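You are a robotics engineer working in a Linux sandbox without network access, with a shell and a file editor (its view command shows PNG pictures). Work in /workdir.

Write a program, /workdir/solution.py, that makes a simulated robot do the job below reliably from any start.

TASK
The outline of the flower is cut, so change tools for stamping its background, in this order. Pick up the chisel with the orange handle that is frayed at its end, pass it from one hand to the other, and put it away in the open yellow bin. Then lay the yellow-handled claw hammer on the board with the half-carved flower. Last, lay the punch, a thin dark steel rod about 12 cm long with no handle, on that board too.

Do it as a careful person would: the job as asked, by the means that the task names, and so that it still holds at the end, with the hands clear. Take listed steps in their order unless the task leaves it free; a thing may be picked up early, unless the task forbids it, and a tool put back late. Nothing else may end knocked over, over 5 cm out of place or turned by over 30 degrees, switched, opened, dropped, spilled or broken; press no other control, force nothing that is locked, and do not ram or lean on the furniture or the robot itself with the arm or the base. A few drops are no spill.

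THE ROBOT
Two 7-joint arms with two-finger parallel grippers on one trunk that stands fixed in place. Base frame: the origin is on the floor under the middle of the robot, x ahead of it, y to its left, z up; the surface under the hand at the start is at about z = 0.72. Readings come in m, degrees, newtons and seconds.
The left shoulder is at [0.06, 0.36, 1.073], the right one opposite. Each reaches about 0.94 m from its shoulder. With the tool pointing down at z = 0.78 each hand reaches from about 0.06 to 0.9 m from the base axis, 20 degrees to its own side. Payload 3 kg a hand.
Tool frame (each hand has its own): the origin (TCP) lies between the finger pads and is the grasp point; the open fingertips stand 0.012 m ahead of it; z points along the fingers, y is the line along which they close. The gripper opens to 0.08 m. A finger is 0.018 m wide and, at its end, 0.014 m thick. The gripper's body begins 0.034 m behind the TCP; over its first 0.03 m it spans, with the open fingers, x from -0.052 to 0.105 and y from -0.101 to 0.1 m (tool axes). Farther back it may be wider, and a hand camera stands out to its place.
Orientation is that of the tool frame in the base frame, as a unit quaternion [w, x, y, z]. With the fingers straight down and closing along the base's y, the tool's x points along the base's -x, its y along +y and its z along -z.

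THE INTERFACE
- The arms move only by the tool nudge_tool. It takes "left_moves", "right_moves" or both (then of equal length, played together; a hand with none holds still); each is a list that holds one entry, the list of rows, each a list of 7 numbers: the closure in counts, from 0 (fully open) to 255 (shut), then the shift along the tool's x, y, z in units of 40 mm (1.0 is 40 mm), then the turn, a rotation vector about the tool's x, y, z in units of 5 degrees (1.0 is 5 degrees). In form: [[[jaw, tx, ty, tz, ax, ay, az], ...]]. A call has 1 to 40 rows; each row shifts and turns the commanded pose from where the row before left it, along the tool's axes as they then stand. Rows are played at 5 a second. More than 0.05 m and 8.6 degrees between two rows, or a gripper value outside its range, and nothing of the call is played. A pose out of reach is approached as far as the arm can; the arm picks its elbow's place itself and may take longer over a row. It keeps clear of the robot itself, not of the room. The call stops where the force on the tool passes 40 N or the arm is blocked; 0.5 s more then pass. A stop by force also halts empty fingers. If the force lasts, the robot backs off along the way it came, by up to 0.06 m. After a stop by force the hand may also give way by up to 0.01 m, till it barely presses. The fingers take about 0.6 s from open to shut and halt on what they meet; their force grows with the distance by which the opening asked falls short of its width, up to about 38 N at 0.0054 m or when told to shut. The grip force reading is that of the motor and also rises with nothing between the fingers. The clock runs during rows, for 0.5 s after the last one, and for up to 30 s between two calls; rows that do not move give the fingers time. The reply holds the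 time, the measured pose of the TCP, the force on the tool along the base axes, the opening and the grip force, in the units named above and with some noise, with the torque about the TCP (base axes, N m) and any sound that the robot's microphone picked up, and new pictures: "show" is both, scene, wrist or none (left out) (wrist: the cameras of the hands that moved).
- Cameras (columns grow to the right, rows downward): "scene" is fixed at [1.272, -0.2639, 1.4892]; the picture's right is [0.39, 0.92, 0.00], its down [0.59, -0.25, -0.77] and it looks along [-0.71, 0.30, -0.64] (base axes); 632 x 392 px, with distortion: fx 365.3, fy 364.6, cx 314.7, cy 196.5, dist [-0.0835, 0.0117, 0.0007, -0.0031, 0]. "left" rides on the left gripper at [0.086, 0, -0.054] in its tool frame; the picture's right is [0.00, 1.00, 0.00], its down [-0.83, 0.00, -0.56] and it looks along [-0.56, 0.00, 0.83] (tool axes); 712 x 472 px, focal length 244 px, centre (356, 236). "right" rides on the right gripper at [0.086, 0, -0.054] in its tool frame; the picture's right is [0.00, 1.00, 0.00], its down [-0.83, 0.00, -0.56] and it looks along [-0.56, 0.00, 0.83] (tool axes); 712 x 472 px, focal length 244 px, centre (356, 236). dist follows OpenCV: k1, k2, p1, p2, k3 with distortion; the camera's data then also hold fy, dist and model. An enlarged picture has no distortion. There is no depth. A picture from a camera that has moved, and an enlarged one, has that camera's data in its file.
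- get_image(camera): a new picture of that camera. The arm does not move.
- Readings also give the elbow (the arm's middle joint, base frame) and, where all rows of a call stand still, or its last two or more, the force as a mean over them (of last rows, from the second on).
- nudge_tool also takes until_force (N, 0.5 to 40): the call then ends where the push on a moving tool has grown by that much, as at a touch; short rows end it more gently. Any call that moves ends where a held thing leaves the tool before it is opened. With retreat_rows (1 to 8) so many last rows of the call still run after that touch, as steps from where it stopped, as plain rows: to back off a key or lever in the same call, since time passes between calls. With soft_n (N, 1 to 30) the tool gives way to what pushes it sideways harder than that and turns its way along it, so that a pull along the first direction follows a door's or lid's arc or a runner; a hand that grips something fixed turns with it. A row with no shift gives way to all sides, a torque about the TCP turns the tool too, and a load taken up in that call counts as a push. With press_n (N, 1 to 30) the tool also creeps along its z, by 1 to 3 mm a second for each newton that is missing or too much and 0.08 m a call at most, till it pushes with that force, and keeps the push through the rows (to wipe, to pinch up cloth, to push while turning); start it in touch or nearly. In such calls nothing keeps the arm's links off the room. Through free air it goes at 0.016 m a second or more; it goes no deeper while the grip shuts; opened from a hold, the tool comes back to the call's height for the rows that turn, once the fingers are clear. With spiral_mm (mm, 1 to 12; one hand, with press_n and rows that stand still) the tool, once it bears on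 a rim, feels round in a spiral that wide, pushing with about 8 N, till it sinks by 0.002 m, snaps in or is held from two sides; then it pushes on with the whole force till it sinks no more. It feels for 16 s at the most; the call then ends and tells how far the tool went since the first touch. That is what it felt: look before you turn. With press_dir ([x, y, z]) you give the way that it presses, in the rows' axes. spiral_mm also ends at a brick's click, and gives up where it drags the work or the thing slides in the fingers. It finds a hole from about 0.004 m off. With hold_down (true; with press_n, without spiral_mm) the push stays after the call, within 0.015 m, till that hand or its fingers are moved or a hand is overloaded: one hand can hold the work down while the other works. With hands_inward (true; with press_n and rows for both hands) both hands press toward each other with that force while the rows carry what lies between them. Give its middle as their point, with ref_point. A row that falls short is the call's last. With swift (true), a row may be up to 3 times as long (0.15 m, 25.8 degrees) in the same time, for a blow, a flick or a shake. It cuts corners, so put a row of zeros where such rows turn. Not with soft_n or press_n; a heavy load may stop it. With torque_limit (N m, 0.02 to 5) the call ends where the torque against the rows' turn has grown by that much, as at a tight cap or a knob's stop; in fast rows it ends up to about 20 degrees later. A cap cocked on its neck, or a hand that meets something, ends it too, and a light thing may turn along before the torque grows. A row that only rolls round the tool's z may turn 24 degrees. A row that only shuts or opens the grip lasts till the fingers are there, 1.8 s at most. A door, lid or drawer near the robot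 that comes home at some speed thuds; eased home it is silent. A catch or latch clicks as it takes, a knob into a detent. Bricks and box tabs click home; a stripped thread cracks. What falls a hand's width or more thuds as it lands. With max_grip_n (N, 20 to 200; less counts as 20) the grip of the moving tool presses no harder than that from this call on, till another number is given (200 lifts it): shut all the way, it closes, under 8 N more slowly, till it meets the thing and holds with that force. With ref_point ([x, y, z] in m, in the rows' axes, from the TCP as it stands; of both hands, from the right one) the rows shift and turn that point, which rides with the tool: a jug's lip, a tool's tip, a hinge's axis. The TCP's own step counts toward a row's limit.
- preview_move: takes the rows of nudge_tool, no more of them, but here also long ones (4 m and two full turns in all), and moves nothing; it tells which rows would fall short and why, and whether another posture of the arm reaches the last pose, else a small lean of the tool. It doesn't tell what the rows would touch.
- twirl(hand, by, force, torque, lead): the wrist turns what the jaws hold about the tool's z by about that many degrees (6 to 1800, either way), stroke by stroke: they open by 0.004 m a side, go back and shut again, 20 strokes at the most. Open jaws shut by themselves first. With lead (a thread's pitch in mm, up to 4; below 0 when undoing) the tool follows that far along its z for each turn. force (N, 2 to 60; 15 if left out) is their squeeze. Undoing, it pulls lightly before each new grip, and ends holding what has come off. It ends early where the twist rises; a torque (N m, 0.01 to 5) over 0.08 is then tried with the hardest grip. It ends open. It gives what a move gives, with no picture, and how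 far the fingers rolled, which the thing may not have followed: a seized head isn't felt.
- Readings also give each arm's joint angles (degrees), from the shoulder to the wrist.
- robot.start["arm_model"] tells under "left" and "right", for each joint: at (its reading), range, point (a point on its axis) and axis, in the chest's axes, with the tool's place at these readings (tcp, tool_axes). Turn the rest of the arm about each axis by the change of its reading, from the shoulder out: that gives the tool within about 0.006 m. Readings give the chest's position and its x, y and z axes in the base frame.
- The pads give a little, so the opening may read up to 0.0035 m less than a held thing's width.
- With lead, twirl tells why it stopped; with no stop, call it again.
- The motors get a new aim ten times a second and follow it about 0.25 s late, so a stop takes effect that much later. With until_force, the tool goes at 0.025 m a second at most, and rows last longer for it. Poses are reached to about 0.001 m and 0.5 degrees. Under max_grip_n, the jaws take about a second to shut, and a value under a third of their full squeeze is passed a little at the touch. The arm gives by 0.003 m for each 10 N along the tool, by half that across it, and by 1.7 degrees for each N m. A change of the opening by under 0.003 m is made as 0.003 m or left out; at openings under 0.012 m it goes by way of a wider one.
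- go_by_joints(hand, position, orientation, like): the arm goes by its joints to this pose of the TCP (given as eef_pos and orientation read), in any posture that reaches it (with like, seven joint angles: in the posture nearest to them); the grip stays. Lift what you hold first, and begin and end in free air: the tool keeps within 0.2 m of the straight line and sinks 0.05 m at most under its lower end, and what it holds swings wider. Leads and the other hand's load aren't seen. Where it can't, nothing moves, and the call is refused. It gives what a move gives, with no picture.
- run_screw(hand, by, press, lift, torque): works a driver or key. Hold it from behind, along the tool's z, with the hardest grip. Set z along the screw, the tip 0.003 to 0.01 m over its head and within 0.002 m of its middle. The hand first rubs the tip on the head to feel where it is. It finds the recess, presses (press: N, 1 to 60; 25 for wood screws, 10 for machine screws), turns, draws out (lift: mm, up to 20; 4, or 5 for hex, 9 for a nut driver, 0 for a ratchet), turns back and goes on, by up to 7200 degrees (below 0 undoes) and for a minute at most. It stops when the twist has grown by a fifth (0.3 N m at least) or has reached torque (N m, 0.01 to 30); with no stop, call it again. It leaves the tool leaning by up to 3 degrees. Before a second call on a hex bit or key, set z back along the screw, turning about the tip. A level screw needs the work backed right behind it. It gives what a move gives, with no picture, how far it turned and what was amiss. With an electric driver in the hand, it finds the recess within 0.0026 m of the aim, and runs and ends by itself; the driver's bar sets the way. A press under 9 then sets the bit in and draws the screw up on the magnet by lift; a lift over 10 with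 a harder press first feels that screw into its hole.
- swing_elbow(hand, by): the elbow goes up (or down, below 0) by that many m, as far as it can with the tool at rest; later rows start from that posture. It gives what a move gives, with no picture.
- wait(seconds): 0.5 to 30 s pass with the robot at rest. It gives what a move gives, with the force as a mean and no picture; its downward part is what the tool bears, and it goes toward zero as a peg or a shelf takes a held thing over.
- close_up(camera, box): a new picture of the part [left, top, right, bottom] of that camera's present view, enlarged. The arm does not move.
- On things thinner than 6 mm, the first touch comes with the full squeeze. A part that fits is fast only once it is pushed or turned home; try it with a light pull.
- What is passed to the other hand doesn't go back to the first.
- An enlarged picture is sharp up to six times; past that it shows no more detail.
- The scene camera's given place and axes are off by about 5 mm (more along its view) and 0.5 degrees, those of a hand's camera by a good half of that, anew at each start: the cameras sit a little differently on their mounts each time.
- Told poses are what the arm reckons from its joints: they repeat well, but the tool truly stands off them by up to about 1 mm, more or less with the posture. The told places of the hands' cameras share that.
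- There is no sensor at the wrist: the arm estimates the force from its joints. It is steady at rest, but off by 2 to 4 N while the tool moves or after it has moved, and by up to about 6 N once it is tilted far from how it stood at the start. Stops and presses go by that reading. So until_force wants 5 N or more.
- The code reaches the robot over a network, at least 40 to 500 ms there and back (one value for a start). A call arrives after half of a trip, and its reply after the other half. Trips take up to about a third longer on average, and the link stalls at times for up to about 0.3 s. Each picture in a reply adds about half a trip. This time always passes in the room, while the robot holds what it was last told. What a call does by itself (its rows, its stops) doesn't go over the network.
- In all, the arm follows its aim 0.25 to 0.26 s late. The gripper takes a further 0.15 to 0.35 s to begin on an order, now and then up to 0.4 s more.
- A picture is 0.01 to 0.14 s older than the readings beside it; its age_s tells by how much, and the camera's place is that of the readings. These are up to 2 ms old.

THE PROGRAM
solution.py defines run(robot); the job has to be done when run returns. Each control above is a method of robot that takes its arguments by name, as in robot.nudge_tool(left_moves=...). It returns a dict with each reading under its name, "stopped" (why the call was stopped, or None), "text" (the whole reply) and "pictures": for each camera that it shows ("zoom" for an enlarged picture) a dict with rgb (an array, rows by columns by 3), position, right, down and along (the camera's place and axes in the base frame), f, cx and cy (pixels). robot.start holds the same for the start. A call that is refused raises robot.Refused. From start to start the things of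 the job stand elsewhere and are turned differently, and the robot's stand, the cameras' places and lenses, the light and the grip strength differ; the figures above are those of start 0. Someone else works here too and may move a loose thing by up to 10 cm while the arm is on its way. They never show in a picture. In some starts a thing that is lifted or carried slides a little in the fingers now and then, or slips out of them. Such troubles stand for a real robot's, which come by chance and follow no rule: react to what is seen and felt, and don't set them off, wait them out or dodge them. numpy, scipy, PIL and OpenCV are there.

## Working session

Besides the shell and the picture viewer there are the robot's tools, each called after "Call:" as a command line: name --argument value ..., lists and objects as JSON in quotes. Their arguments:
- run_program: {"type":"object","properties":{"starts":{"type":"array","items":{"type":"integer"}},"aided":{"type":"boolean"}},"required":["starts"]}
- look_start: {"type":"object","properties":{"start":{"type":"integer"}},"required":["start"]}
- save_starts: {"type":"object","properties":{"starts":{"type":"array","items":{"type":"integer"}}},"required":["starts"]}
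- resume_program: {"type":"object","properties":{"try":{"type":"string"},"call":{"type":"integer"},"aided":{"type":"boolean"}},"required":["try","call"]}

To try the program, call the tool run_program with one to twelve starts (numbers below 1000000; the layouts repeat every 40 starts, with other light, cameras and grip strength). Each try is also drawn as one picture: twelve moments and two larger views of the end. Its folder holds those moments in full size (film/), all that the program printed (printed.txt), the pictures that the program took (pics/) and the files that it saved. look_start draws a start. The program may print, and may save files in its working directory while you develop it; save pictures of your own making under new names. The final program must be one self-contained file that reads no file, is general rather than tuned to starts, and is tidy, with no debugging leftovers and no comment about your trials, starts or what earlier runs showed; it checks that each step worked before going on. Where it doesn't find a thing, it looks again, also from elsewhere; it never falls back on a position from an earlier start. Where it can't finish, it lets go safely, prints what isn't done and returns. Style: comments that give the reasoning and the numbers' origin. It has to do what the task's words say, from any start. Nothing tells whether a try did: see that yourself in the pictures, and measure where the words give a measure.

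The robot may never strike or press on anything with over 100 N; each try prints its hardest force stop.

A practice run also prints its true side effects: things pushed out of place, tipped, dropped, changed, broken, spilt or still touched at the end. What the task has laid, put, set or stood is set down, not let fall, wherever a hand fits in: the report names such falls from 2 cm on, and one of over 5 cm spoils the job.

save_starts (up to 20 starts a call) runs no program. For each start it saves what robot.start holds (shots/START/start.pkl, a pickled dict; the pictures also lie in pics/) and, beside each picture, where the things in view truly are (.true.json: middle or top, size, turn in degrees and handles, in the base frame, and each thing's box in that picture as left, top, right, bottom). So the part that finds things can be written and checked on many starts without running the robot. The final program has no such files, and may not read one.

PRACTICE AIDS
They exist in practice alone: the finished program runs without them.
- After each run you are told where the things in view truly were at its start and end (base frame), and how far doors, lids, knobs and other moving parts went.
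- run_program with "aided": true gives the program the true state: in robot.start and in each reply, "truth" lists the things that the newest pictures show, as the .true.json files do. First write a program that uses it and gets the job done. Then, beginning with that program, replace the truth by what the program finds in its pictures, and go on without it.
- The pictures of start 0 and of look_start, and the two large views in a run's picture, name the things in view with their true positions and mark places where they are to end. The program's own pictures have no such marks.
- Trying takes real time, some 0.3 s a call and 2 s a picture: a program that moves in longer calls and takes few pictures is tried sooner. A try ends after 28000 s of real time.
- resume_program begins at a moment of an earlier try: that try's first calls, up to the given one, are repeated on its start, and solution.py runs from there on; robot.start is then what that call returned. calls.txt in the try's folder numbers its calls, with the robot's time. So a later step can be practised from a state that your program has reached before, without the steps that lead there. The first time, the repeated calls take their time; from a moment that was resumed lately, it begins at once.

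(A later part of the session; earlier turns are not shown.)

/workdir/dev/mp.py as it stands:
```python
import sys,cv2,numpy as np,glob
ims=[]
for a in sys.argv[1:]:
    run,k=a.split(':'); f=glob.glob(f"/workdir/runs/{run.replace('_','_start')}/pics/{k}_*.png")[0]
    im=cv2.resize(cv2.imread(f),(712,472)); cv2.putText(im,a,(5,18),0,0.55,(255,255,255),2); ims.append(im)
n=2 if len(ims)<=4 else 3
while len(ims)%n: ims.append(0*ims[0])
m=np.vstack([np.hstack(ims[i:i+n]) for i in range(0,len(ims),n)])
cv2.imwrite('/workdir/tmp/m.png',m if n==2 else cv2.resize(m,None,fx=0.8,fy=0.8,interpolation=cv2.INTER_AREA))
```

```bash
cd /workdir; cut -c1-220 runs/039_start437/calls.txt | sed -n 1,85p; ls runs/039_start437/pics | grep png | tr '\n' ' '
```

```text
1 2.1 s nudge_tool
2 2.2 s get_image
3 4.2 s nudge_tool
4 4.2 s get_image
5 6.0 s nudge_tool
6 6.0 s get_image
7 8.2 s nudge_tool
8 8.2 s get_image
9 37.6 s nudge_tool
10 37.7 s get_image
11 39.5 s nudge_tool
12 39.5 s get_image
13 52.0 s nudge_tool
14 55.6 s nudge_tool
15 55.7 s get_image
16 57.0 s nudge_tool
17 57.1 s get_image
18 59.5 s nudge_tool
19 61.0 s nudge_tool
20 63.1 s nudge_tool
21 64.4 s nudge_tool
22 64.5 s get_image
23 68.2 s nudge_tool
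24 72.9 s nudge_tool
25 73.9 s nudge_tool
26 79.3 s nudge_tool
27 79.4 s get_image
28 82.5 s nudge_tool
29 84.4 s nudge_tool
30 85.8 s nudge_tool
31 87.3 s nudge_tool
32 91.0 s nudge_tool
33 92.6 s wait
34 96.2 s nudge_tool
35 97.9 s nudge_tool
36 99.5 s nudge_tool
37 99.6 s get_image
38 101.7 s nudge_tool
39 101.8 s get_image
40 114.1 s nudge_tool
41 114.2 s get_image
42 115.6 s nudge_tool
43 115.7 s get_image
44 126.6 s nudge_tool
45 128.8 s nudge_tool
46 128.8 s get_image
47 130.9 s nudge_tool
48 131.0 s get_image
49 133.4 s nudge_tool
50 135.0 s nudge_tool
51 136.7 s nudge_tool
52 139.1 s nudge_tool
53 139.1 s get_image
54 144.6 s nudge_tool
55 144.7 s get_image
56 147.7 s nudge_tool
57 147.8 s get_image
58 149.7 s nudge_tool
59 160.3 s nudge_tool
60 161.8 s nudge_tool
61 163.2 s nudge_tool
62 164.6 s nudge_tool
63 166.2 s nudge_tool
64 168.0 s nudge_tool
65 168.1 s get_image
66 169.4 s nudge_tool
67 169.5 s get_image
68 183.3 s nudge_tool
69 183.4 s get_image
70 185.1 s nudge_tool
71 185.2 s get_image
72 197.3 s nudge_tool
73 198.9 s nudge_tool
74 203.8 s nudge_tool
75 203.8 s get_image
76 205.1 s nudge_tool
77 205.2 s get_image
78 207.6 s nudge_tool
79 208.9 s nudge_tool
80 210.5 s nudge_tool
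81 212.0 s nudge_tool
82 216.6 s nudge_tool
83 216.6 s get_image
84 221.3 s nudge_tool
85 224.4 s nudge_tool
000_left.png 000_right.png 000_scene.png 002_left.png 004_left.png 007_right.png 009_right.png 012_right.png 014_right.png 018_right.png 021_right.png 027_right.png 035_right.png 048_left.png 051_left.png 054_left.png 056_left.png 060_left.png 062_left.png 068_left.png 071_left.png 073_left.png 082_left.png 085_left.png 088_left.png 090_left.png 095_right.png 097_right.png 104_right.png 112_right.png 116_left.png 118_left.png 122_left.png 124_left.png 127_left.png 129_left.png 133_left.png 135_left.png 142_left.png 150_right.png 
```

View /workdir/runs/039_start437/film.png

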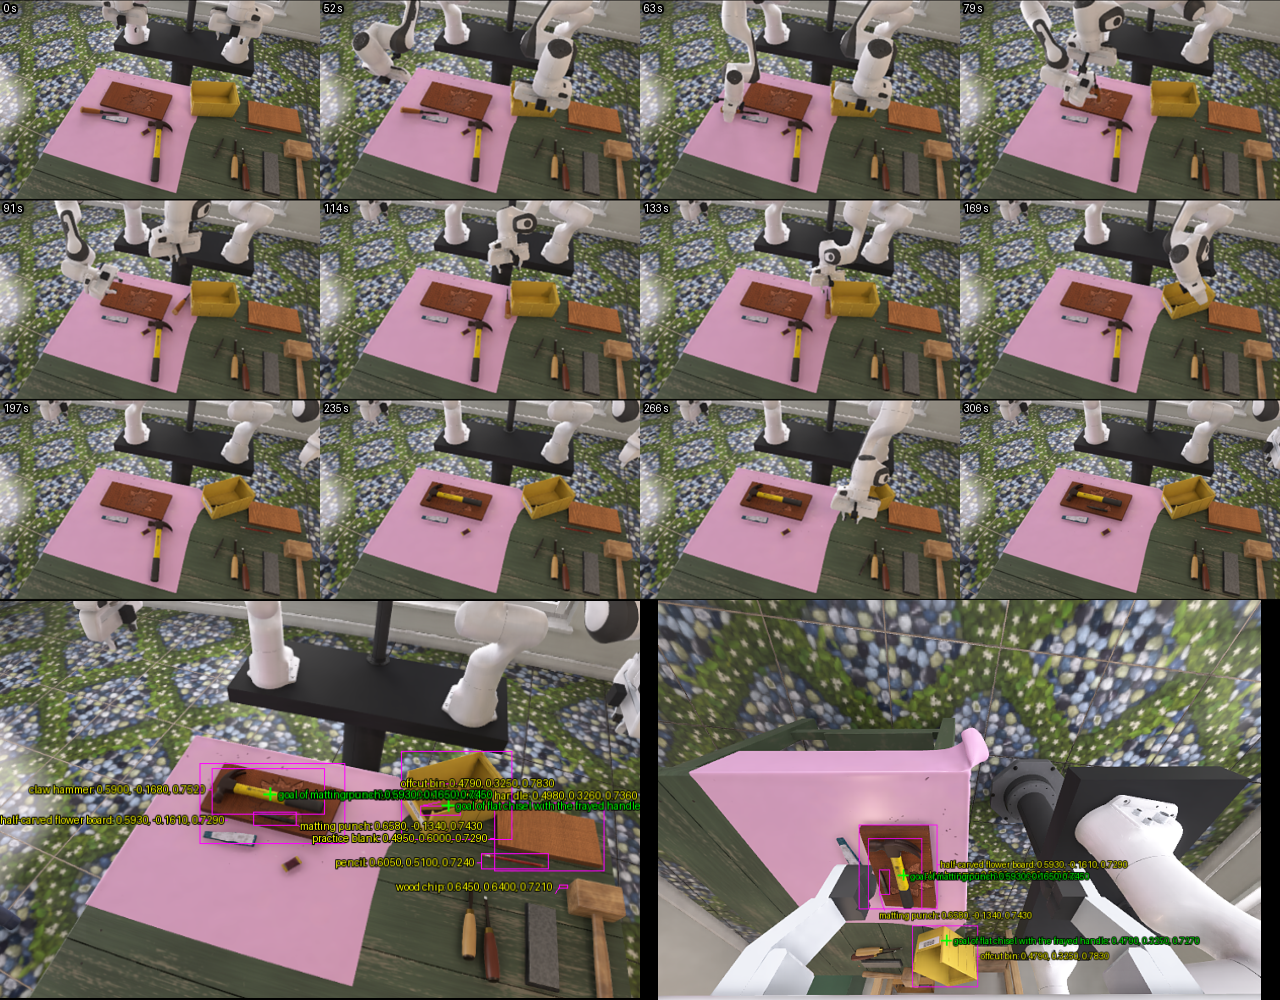

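```bash
cd /workdir; python3 dev/mp.py 039_437:054 039_437:056 039_437:060 039_437:062 039_437:068 039_437:071; wc -l src/*; ls dev; cat dev/build.sh
```

```text
   56 src/00_head.py
  185 src/10_geometry.py
  150 src/20_tools.py
  466 src/30_eyes.py
  137 src/40_hand.py
  428 src/50_plan.py
  509 src/60_job.py
 1931 total
build.sh
data.py
ed.py
ev.py
exp.sh
explore.py
logger.py
montage.py
mp.py
quick.py
raw.py
show.py
show2.py
showm.py
stub.py
util.py
#!/bin/bash
cd /workdir
case "$1" in
 stub) cat src/00* src/10* src/20* dev/stub.py src/40* src/50* src/60* > solution.py;;
 log) cat src/[0-6]*.py dev/logger.py > solution.py;;
 *) cat src/[0-6]*.py > solution.py;;
esac
python3 -m py_compile solution.py && wc -l solution.py
```

View /workdir/tmp/m.png

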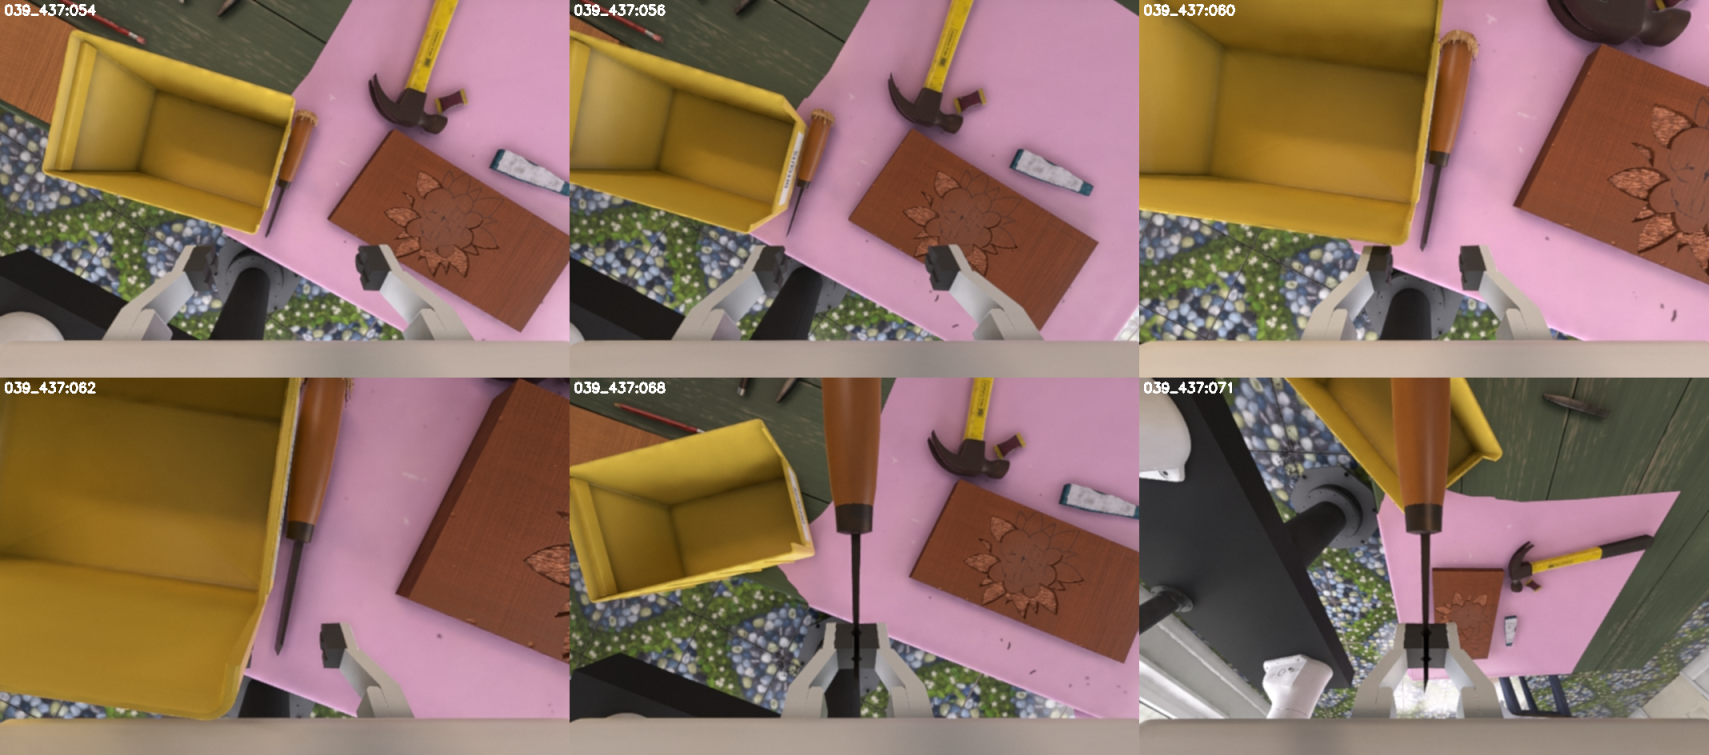

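```bash
cd /workdir; cat src/00_head.py src/50_plan.py
```

```text
"""Change tools for stamping the flower's background.

1. One hand lifts the frayed chisel by its handle, the other takes it by the
   blade and sets it into the yellow bin.
2. The claw hammer is laid on the flower board.
3. The punch is laid beside it.

Everything is found with the hand cameras by fitting the things' shapes to the
pictures. Grips and routes are chosen with a model of the arms, so that they
are in reach and clear of the bin. Each step ends with a look at its result,
and is repeated from a new look if a thing was moved or has slipped.
Lengths are in m and angles in radians.
"""
from collections import defaultdict, namedtuple

import cv2
import numpy as np
from scipy.spatial.transform import Rotation

DEG = np.pi / 180

TABLE = 0.72            # height of the bench top, as the task gives it
REACH = 0.94            # from a shoulder, likewise
JOINT_MARGIN = 4 * DEG  # kept from the ends of the joints' ranges

# The gripper, from the robot's description.
FULL_OPENING = 0.08
TIP = 0.012             # the fingertips stand this far ahead of the TCP
PAD = 0.003             # the middle of the 0.018 m pads, ahead of the TCP
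PALM = 0.034            # the body begins this far behind the TCP
CAMERA = (0.086, 0, -0.054)

# The bin and the board, as measured on them.
BIN_LENGTH, BIN_WIDTH = 0.235, 0.15
BIN_FLOOR, BIN_FRONT, BIN_RIM = TABLE + 0.004, TABLE + 0.065, TABLE + 0.125
BOARD_LENGTH, BOARD_WIDTH = 0.366, 0.176
BOARD_TOP = TABLE + 0.018

# The tallest loose thing that is passed over is the hammer on the board
# (0.047 m); at this height a carried tool clears it by 0.02 m.
CARRY = TABLE + 0.085
HOVER = 0.09            # the last look is taken this far above a grip or a place


class Setback(Exception):
    """A step did not work out; it is begun again from a new look."""


class Slip(Setback):
    """A tool has left the fingers, above one of these spots."""

    def __init__(self, tool, spots):
        super().__init__(f"the {tool.name} slipped out of the fingers")
        self.tool, self.spots = tool, spots


# ---------------------------------------------------------------------------
# Choosing grips, places and routes
# ---------------------------------------------------------------------------
# Every choice is made by listing the options and adding up costs. What is out
# of reach or would collide costs infinity, so the weights only rank safe
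# options: about 1 for a slight drawback, such as a grip 30 degrees askew, and
# about 4 for having no margin left.

# How a tool may be taken: at which stations (the first is the best), with which
# pitches, how far askew (shutting turns the tool into line), and whether the
# camera may be on the side that the tool's axis points to. The first station is
# where the tool balances, or the blade's end; pitches and skews are in degrees.
Style = namedtuple("Style", "stations pitches skews either_way")
BY_HANDLE = Style([-0.04, -0.05], [15, 25, 5], [0, 10, 20, 30, 42], False)
BY_BLADE = Style([0.078], [25, 33, 15, 5, -8], [0, 10, 20, 30, 42], False)
BY_NECK = Style([-0.08, -0.088, -0.068], [0, -8, 8, 16, 24], [0, 8, 16], True)
BY_SHANK = Style([0, -0.022, 0.022, -0.042, 0.042], [0, -10, 10, -20, 20, 30, 37, 44],
                 [0, 15, 30, 42, 54], True)

Grip = namedtuple("Grip", "hand pose hold opening cost")
Drag = namedtuple("Drag", "hand pose closing shift cost")

# The cost of sweeping other things along: more than that of a drag that only brings
# the tool nearer and has to be followed by another.
SWEEPING = 150


def deepest(width):
    """The most depth at which a round thing is still pinched, rather than squeezed out.

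    The fingertips then meet it 0.4 of its radius, or 24 degrees, above its middle.
    """
    return TIP + 0.2 * width


def shortfall(gap, wanted):
    """A cost that is zero at the wanted gap and one at no gap."""
    return np.maximum(1 - gap / wanted, 0) ** 2


class Planner:
    """Knows where the bin and the board are, and keeps the arms clear."""

    def __init__(self, hands):
        self.hands = hands
        self.bin = self.board = None

    def other(self, hand):
        return next(h for h in self.hands if h is not hand)

    def support(self, xy):
        """Height of what lies under points: the bench, the board or the bin's floor."""
        z = np.full(np.shape(xy)[:-1], TABLE)
        for place, size, top in ((self.board, (BOARD_LENGTH, BOARD_WIDTH), BOARD_TOP),
                                 (self.bin, (BIN_LENGTH, BIN_WIDTH), BIN_FLOOR)):
            if place is not None:
                z[(2 * np.abs(to_local(xy, place)) < size).all(-1)] = top
        return z

    def ground_under(self, poses, opening):
        """The highest support under the fingertips, with 0.003 m to spare all round."""
        half = np.broadcast_to(opening, len(poses))[:, None] / 2
        x, side, y = grid([-0.012, 0.012], [-1, 1], [-0.003, 0.017]).T
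        return self.support(hand_points(poses, x, side * (half + y), TIP)).max(1)

    def overlap(self, tool, poses, in_bin=False):
        """How deep a tool at poses would be in the bin's walls or in the board's edge."""
        points, radii = points_on(poses, tool.spheres), tool.spheres[:, 2]
        off_bin = (np.abs(to_local(points, self.bin)) - [BIN_LENGTH / 2, BIN_WIDTH / 2]).max(-1)
        off_board = (np.abs(to_local(points, self.board))
                     - [BOARD_LENGTH / 2, BOARD_WIDTH / 2]).max(-1)
        walls = (radii - (-off_bin if in_bin else off_bin)) * (points[..., 2] < BIN_RIM)
        edge = (radii - off_board) * (points[..., 2] < BOARD_TOP)
        return np.maximum(walls, edge).max(-1, initial=0)

    def in_bin(self, pose):
        return gap_to_bin(pose[:3], self.bin) < 0

    def clearance(self, hand, q, poses, load=None, alone=False):
        """Least gap of arm, fingers and load to the bin, the bench and the other arm."""
        centres, radii = hand.arm.body(q), hand.arm.spheres[:, 3]
        gap = (centres[..., 2] - radii).min(1) - TABLE
        if not alone:
            arm = self.other(hand).arm
            others = arm.body(self.other(hand).q[None])[0, arm.outline]
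            apart = np.linalg.norm(centres[:, hand.arm.outline, None] - others, axis=-1)
            apart -= radii[hand.arm.outline, None] + arm.spheres[arm.outline, 3]
            gap = np.minimum(gap, apart.min((1, 2)) - 0.02)
        if self.bin is not None:
            parts = [(centres, radii), (finger_points(poses, 0.05), 0.012)]
            if load:
                tool, hold = load
                parts.append((points_on(held_pose(poses, hold), tool.spheres), tool.spheres[:, 2]))
                swung = np.linspace(0, tool.hang(hold) - 0.015, 6)[:, None] * [0, 0, -1]
                parts.append((poses[:, None, :3] + swung, 0.015))
            for points, radius in parts:
                gap = np.minimum(gap, (gap_to_bin(points, self.bin) - radius).min(1))
        return gap

    def rate(self, hand, poses, load=None, alone=True):
        """Cost of poses for a hand: infinite out of reach or in collision."""
        q, reached = hand.arm.postures(poses)
        gap = self.clearance(hand, q, poses, load, alone)
        to_end = np.minimum(q - hand.arm.limits[:, 0], hand.arm.limits[:, 1] - q).min(1)
        # The arm is straight at 27 degrees of the elbow's joint.
        cost = (4 * shortfall(gap, 0.03) + 2 * shortfall(to_end, 20 * DEG)
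                + 2 * shortfall(q[:, 3] - 27 * DEG, 25 * DEG))
        for pose in hand.failed:
            cost += 3 * (np.abs(poses - pose) < [0.03, 0.03, 0.12, 12 * DEG, 7 * DEG]).all(1)
        return np.where(reached & (gap > 0.004), cost, np.inf)

    def risk(self, poses, tool, hold):
        """How likely a load is to be lost if it falls from a hand at poses, from 0 to 1.

        It may bounce off the bench, which surely reaches as near as the bin and the
        board do. And only the chisel, once passed, may fall into the bin.
        """
        corners = grid([-0.5, 0.5], [-0.5, 0.5])
        edge = min(to_world(corners * (box.length, box.width), place)[:, 0].min()
                   for box, place in ((BIN, self.bin), (BOARD, self.board)))
        weight = points_on(held_pose(poses, hold), np.array([[tool.balance, 0]]))[..., 0, :]
        aside = gap_to_bin(at_height(weight, TABLE), self.bin)
        off_bench = shortfall(np.maximum(weight[..., 0] - edge, 0), 0.22)
        if tool is CHISEL and hold.station > 0:
            return off_bench * np.clip(1 + aside / 0.05, 0, 1)
        return np.maximum(off_bench, shortfall(np.maximum(aside, 0), 0.08))

    def route(self, hand, goals, costs, ends=None, alone=False):
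        """The way to the best goal that the arm can follow from its present posture.

        The hand goes up, across and down, no higher than it must, and from the
        goal on to its end pose, if there is one. Far out, a leaning hand cannot
        turn all round; it is then drawn in to 0.5 m from the shoulder and turned
        there, upright. Returns the goal's index and the way.
        """
        load = (hand.load, hand.hold) if hand.load else None
        ends = goals if ends is None else ends
        order = np.argsort(costs)[:np.isfinite(costs).sum()]
        now = self.clearance(hand, hand.q[None], hand.pose[None], load, alone)[0]
        for first, drawn_in in grid(range(0, min(len(order), 48), 8), [0, 1]):
            index, rise, bend = grid(order[first:first + 8], [0, 0.05, 0.1, 0.15, 0.2, 0.28],
                                     [0, -0.25, 0.25] if load else [0]).T
            index = index.astype(int)
            start = np.tile(hand.pose, (len(index), 1))
            up, over = (at_height(poses, np.maximum(poses[:, 2], hand.carry_height + rise))
                        for poses in (start, goals[index]))
            halfway = shifted((up + over) / 2, bend[:, None] * (over - up)[:, [1, 0]] * [-1, 1])
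            between = [halfway.copy(), halfway.copy()]
            if drawn_in:
                shoulder = hand.arm.shoulder[:2]
                for poses, beside in zip(between, (up, over)):
                    poses[:, :2] = shoulder + 0.5 * unit(halfway[:, :2] - shoulder)
                    poses[:, 3:] = beside[:, 3:] * [1, 0]
            corners = np.array([start, up, *between, over, goals[index], ends[index]])
            counts = (4, 12, 12 * drawn_in, 12, 4, 4)
            path = np.vstack([np.linspace(a, b, count + 1)[1:]
                              for a, b, count in zip(corners, corners[1:], counts)])
            q, followed, gaps = np.tile(hand.q, (len(index), 1)), True, np.zeros(path.shape[:2])
            for step, poses in enumerate(path):
                q, reached = hand.arm.solve(poses, q, 12)
                followed = followed & reached
                gaps[step] = self.clearance(hand, q, poses, load, alone)
            clear = followed & (gaps.min(0) > min(0.003, now - 0.002)) & (gaps[-1] > 0.003)
            cost = (costs[index] + 2 * rise + np.abs(bend) + 4 * shortfall(gaps[4:-8].min(0), 0.03)
                    + 2 * shortfall(gaps[-8:].min(0), 0.02))
            if load:
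                cost += 8 * self.risk(path, *load).mean(0)
            if clear.any():
                best = np.where(clear, cost, np.inf).argmin()
                way = corners[range(6) if bend[best] or drawn_in else [0, 1, 4, 5], best]
                moves = np.abs(np.diff(way, axis=0)).max(1) > 1e-6
                return index[best], way[1:][moves] if moves.any() else way[-1:]
        raise Setback(f"no clear way for the {hand.name} hand")

    def grips(self, hand, tool, pose, style, clutter):
        """All the ways for a hand to take a tool that is at pose, the best first.

        0.012 m of play on either side covers the camera's error several times;
        where there is no room for that, half of it has to do. A steep tool is seen
        almost end on, which adds up to 0.015 m along the line of sight.
        """
        if np.linalg.norm(pose[:2] - hand.arm.shoulder[:2]) > REACH + np.abs(style.stations).max():
            return []
        skews = np.unique(np.outer([-1, 1], style.skews)) * DEG
        station, pitch, skew, turns, play = grid(
            style.stations, np.array(style.pitches) * DEG, skews,
            np.arange(-2, 2, 1 if style.either_way else 2), [0.012, 0.006]).T
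        yaw = (pose[3] + skew) % (2 * np.pi) + turns * np.pi
        yaw = np.where(yaw > 2 * np.pi, yaw - 4 * np.pi, yaw)
        width = np.array([tool.width_at(s) for s in station])
        span = width + 2 * (play + 0.015 * np.sin(pose[4]) ** 2)
        opening = np.minimum(span / np.cos(skew) + 0.018 * np.abs(np.tan(skew)), FULL_OPENING)
        on_axis = np.column_stack([pose[:3] + station[:, None] * axis_of(pose), yaw, pitch])
        # The pads' middle goes on the axis, unless a fingertip's lower corner
        # would then come within 0.002 m of what is under it.
        ground = self.ground_under(on_axis, opening)
        least = (ground + 0.002 + 0.008 * np.abs(np.sin(pitch)) - on_axis[:, 2]) / np.cos(pitch)
        depth = np.maximum(PAD, least + TIP)
        poses = backed_off(on_axis, depth[:, None])
        dip = np.where(turns % 2, np.pi - pose[4], pose[4]) - pitch
        cost = (self.rate(hand, poses) + 15 * np.abs(station - style.stations[0])
                + (skew / (30 * DEG)) ** 2 + 0.7 * (pitch / (25 * DEG) - style.pitches[0] / 25) ** 2
                + 0.1 * np.abs(yaw - hand.pose[3]) + 1.5 * (play < 0.012)
                + 4 * (depth > TIP + 0.002)
                + 3 * clutter(finger_points(poses, opening)[:, :2]).sum(1))
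        # Turning into line, the tool must not shove the bin, the board or other things.
        turning = np.linspace(held_pose(poses - skew[:, None] * [0, 0, 0, 1, 0],
                                        Hold(station, depth, dip)),
                              held_pose(poses, Hold(station, depth, dip)), 4)
        before, after = self.overlap(tool, turning[[0, -1]], self.in_bin(pose))
        cost += np.where(after < before + 0.01, 200 * after, np.inf)
        cost += 20 * np.abs(skew) * clutter(points_on(turning[1:], tool.spheres)).max((0, 2))
        # Well askew, a finger meets the tool with its edge, and a leaning one with the upper.
        edge = 0.009 * np.abs(np.sin(pitch)) * (np.abs(skew) > 20 * DEG)
        cost[depth + edge > deepest(width)] = np.inf
        if not style.either_way:
            cost[np.cos(dip) < 0] = np.inf
        return [Grip(hand, poses[i], Hold(station[i], depth[i], dip[i]), opening[i], cost[i])
                for i in np.argsort(cost)[:np.isfinite(cost).sum()]]

    def drags(self, hand, tool, pose, shifts, shift_costs, clutter):
        """Ways to draw a tool along by a fingertip on its back, the best first.

        The open hand's farther finger reaches 0.047 m past any grip, and by closing
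        it can draw 0.03 m where the hand has no room to move. Next to the board's
        edge, it is set on just one half of the back.
        """
        off, aside, yaw, pitch, side = grid(
            [0, -0.025, 0.025, -0.048, 0.048], [0, -0.007, 0.007], np.arange(-200, 201, 10) * DEG,
            np.array([0, -10, 10, -20, 20, 32, 44]) * DEG, [-1, 1]).T
        back = points_on(pose, np.column_stack([tool.balance + off, aside]))
        poses = raised(np.column_stack([back, yaw, pitch]), tool.width_at(tool.balance) / 2)
        ground = poses[:, 2] - 0.002
        # A leaning fingertip touches with its lower edge.
        edge, finger = -0.008 * np.sign(pitch)[:, None], side[:, None] * (FULL_OPENING / 2 + 0.007)
        poses[:, :3] = hand_points(poses, -edge, -finger, -TIP)[:, 0]
        cost = (self.rate(hand, poses) + 40 * np.abs(off) + 150 * np.abs(aside) + np.abs(pitch)
                + 0.1 * np.abs(yaw - hand.pose[3]))
        tips = finger_points(poses, FULL_OPENING)[:, :2]
        cost[self.ground_under(poses, FULL_OPENING) > ground] = np.inf
        best = np.argsort(cost + SWEEPING * clutter(tips).max(1))[:100]
        index, shift, closes = grid(best, np.arange(len(shifts)), [0, 1]).T
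        closing = 0.03 * closes
        moves = shifts[shift] + (closing * side[index])[:, None] * across(yaw[index])
        moves[np.linalg.norm(moves, axis=1) < 0.015] = 0
        ends = shifted(poses[index], moves)
        closed, moved = (finger_points(at, FULL_OPENING - 2 * closing)[:, :2]
                         for at in (poses[index], ends))
        swept = np.vstack([np.linspace(tips[index], closed, 4), np.linspace(closed, moved, 12)])
        cost = (cost[index] + shift_costs[shift] + self.rate(hand, ends) + 0.3 * closes
                + SWEEPING * clutter(swept).max((0, 2)))
        cost[self.ground_under(ends, FULL_OPENING - 2 * closing) > ground[index]] = np.inf
        return [Drag(hand, poses[index[i]], closing[i], moves[i], cost[i])
                for i in np.argsort(cost)[:np.isfinite(cost).sum()]]

    def shifts(self, hands, tool, pose, style, clutter):
        """Shifts that may bring a tool to where one of hands can take it, and their costs.

        One that does not yet do so counts by how near it brings the tool to an arm.
        """
        far, angle = grid([0.03, 0.06, 0.1], np.arange(8) * 45 * DEG + pose[3]).T
        shifts, costs = far[:, None] * heading(angle), []
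        for shift in shifts:
            moved = shifted(pose, shift)
            swept = points_on(np.linspace(pose, moved, 11), tool.spheres)
            blocked = (self.support(swept) > swept[..., 2]) | (gap_to_bin(swept, self.bin) < 0.005)
            cost = min(min([grip.cost for grip in self.grips(hand, tool, moved, style, clutter)]
                           + [20 + 100 * np.linalg.norm(moved[:2] - hand.arm.shoulder[:2])])
                       for hand in hands)
            costs.append(np.inf if blocked[1:].sum(1).max() > blocked[0].sum()
                         else cost + 30 * np.linalg.norm(shift) + SWEEPING * clutter(swept).max())
        return shifts, np.array(costs)

    def board_places(self, hand, tool, hold, beside=None):
        """Hand poses that lay a tool on the board, and their costs.

        beside is the pose of the hammer, if it lies there already.
        """
        if tool is HAMMER:
            spots = grid([-0.015, 0, 0.015], [-0.02, -0.01, 0, 0.01, 0.02],
                         np.add.outer([0, 180], [-8, -4, 0, 4, 8]).ravel() * DEG)
        else:
            spots = grid(np.linspace(-0.12, 0.12, 9), np.linspace(-0.064, 0.064, 17),
                         np.arange(0, 360, 10) * DEG)
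        lying = tool.lying(np.column_stack([to_world(spots[:, :2], self.board),
                                            self.board[2] + spots[:, 2]]), BOARD_TOP)
        poses = holding_pose(lying, hold)
        margin = board_margin(tool, lying, self.board)
        cost = np.where(margin > 0.008, 4 * shortfall(margin, 0.03), np.inf)
        # The hammer's handle goes to one side and the punch to the other: the far one,
        # away from the bench's edge, unless an arm could hardly get across to there.
        punch_side = np.sign(across(self.board[2])[0] * (0.68 - np.linalg.norm(self.board[:2])))
        if tool is HAMMER:
            butt = points_on(lying, np.array([[0.1, 0]]))[:, 0]
            cost += 15 * punch_side * to_local(butt, self.board)[:, 1]
        elif beside is not None:
            cost -= 5 * punch_side * spots[:, 1]
            poses, lying, cost = (values[np.isfinite(cost)] for values in (poses, lying, cost))
            parts = np.concatenate([points_on(lying, tool.spheres), finger_points(poses, 0.024),
                                    low_corners(poses)], 1)
            apart = np.linalg.norm(parts[:, :, None] - points_on(beside, HAMMER.spheres), axis=-1)
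            gap = (apart - HAMMER.spheres[:, 2]).min((1, 2)) - 0.008
            cost += np.where(gap > 0.003, 4 * shortfall(gap, 0.025), np.inf)
        poses, source = windings(poses[np.isfinite(cost)])
        cost = cost[np.isfinite(cost)][source]
        return poses, cost + self.rate(hand, poses, (tool, hold))

    def bin_ways(self, hand, hold):
        """Ways that lay the chisel into the bin, each from over its rim, and their costs.

        The hand is wider than the bin, so at the end its body stays 0.002 m over
        the rim and the chisel slopes down to its butt on the floor. It is only
        0.012 m shorter than the floor, so it lies a little across. The tip is
        better at the closed end: at the other one it could catch on the low wall.
        """
        ways, costs = [], []
        slopes = np.linspace(10, 50, 161) * DEG
        # The butt is to bear when the fingers open, so the flattest dip counts that the
        # chisel may have: a picture errs by 8 degrees, but it cannot have swung upward.
        turned = hold._replace(dip=max(min(hold.dip + 8 * DEG, hand.first_dip), BIN_DIP))
        for askew, end in grid(np.array([-21, -16, -10, 10, 16, 21]) * DEG, [0, np.pi]):
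            yaw = self.bin[2] + end + askew
            butt = to_world([0 if end else -0.006, 0], self.bin) - 0.09 * heading(yaw)
            lasts = holding_pose(on_its_butt(butt, yaw, slopes), turned)
            palm = lasts[:, 2] + PALM * np.cos(lasts[:, 4]) - 0.018 * np.abs(np.sin(lasts[:, 4]))
            way = [lasts[np.argmax(palm > BIN_RIM + 0.002)]]
            if hold.dip < -50 * DEG:
                # Upright, it would jam. The hand leans it to 50 degrees with the butt
                # just off the floor; from there on the floor turns it in the fingers.
                leaning = on_its_butt(butt + 0.025 * heading(yaw), yaw,
                                      np.linspace(-hold.dip, 50 * DEG, 5))
                way[:0] = raised(holding_pose(leaning, hold), 0.004)
            way = np.array([at_height(way[0], BIN_RIM + CHISEL.hang(hold) + 0.025), *way])
            for winding in (0, 2 * np.pi):
                way[:, 3] = yaw % (2 * np.pi) - winding
                ways.append(way.copy())
                costs.append(1.0 * (not end) + abs(abs(askew) - 16 * DEG) / (10 * DEG))
        ways = np.array(ways)
        # Rated from a little higher, since the fingers do belong into the bin.
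        rates = self.rate(hand, raised(ways, 0.06).reshape(-1, 5)).reshape(len(ways), -1)
        return ways, costs + rates.max(1)

    def meeting(self, giver, taker):
        """Poses of the giving hand that offer the chisel upright, and their costs.

        They lie low, away from the bin and past the board's middle, so that a chisel
        that slips stays on the bench and within reach.
        """
        side = taker.arm.side
        chisel = grid([0.54, 0.6, 0.66, 0.72], side * np.array([-0.24, -0.18, -0.12, -0.06, 0]),
                      [0.92, 0.95], side * np.array([60, 90, 120]) * DEG, [HANGING.dip])
        giving, taking = holding_pose(chisel, giver.hold), taking_poses(chisel)
        taking = self.rate(taker, raised(taking, 0.06).reshape(-1, 5)).reshape(len(chisel), -1)
        cost = (self.rate(giver, giving) + taking.min(1) + 5 * chisel[:, 2]
                + 2 * np.linalg.norm(giving[:, :2] - giver.pose[:2], axis=1)
                + 4 * shortfall(gap_to_bin(at_height(giving[:, :3], TABLE), self.bin), 0.3)
                + 2 * np.linalg.norm(giving[:, :2] - self.bin[:2], axis=1)
                + shortfall(giving[:, 0] - self.board[0], 0.08)
                + 0.5 * np.abs(giving[:, 3] - giver.pose[3]))
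        return giving, cost

    def viewpoints(self, hand, target, distance):
        """Poses whose camera looks down on a point from about that distance."""
        yaw, pitch, lean, far = grid(np.arange(-180, 181, 30) * DEG, np.array([0, 15, 30]) * DEG,
                                     np.array([0, 15, 30]) * DEG, [1, 1.25]).T
        # The camera looks 34 degrees off the tool's z; the fingers come in at 50.
        lean = np.minimum(lean, 36 * DEG - pitch)
        sight = np.column_stack([heading(yaw) * np.sin(lean)[:, None], -np.cos(lean)])
        camera = target - distance * far[:, None] * sight
        poses = np.column_stack([camera, yaw, pitch])
        poses[:, :3] -= tool_axes(poses) @ CAMERA
        cost = (self.rate(hand, poses) + 0.5 * np.abs(yaw - hand.pose[3]) + 2 * (far - 1)
                + np.linalg.norm(poses[:, :3] - hand.pose[:3], axis=1)
                + (lean / (35 * DEG)) ** 2 + ((lean + pitch - 25 * DEG) / (35 * DEG)) ** 2)
        if self.bin is not None and gap_to_bin(target, self.bin) > 0:
            line = np.linspace(target + [0, 0, 0.03], camera, 12, axis=1)
            cost += 3 * shortfall(np.maximum(gap_to_bin(line[:, 2:], self.bin).min(1), 0), 0.06)
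        return poses, np.where(poses[:, 2] >= CARRY + 0.02, cost, np.inf)

    def side_steps(self, view, target):
        """Poses 0.08 m from that of a view, best across its picture and toward the target.

        The hand does not turn, so that errors of the camera's mount cancel in depth.
        """
        hand, turns = view.hand, np.arange(8) * 45 * DEG
        steps = 0.08 * across(hand.pose[3] + turns)
        poses = shifted(hand.pose, steps)
        return poses, (self.rate(hand, poses) + np.abs(np.sin(turns))
                       + 10 * np.linalg.norm(view.origin[:2] + steps - target, axis=1))


# The chisel is passed and carried hanging from the end of its blade. That way
# it cannot swing round, and its tip stays 0.01 m short of the hand's body.
HANGING = Hold(station=0.078, depth=PAD, dip=-90 * DEG)

# At this dip the chisel reaches the bin's floor from an upright hand, which gets the
# lowest. Its middle then sinks by 0.044 m as it is let go, and by 0.048 m at no dip.
BIN_DIP = -22 * DEG


def on_its_butt(xy, yaw, slopes):
    """Poses of the chisel with its butt, 0.035 m across, on the bin's floor at xy."""
    z = BIN_FLOOR + 0.0155 * np.cos(slopes) + 0.0085 * np.sin(slopes)
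    poses = np.column_stack(np.broadcast_arrays(*xy, z, yaw, -slopes))
    poses[:, :3] += 0.097 * axis_of(poses)
    return poses


def taking_poses(chisel):
    """Poses that take the blade from above, closing across the giver's fingers.

    Only in that direction can the chisel have turned in them, so that is where
    the taker needs its whole opening.
    """
    poses = np.repeat(chisel[..., None, :], 4, -2)
    poses[..., :3] += HANGING.station * axis_of(poses) + [0, 0, HANGING.depth]
    poses[..., 3] = poses[..., 3] % np.pi + np.array([-1.5, -0.5, 0.5, 1.5]) * np.pi
    poses[..., 4] = 0
    return poses


def backed_off(poses, by):
    """The poses, drawn back along the fingers."""
    poses = np.array(poses)
    poses[..., :3] -= by * tool_axes(poses)[..., 2]
    return poses
```

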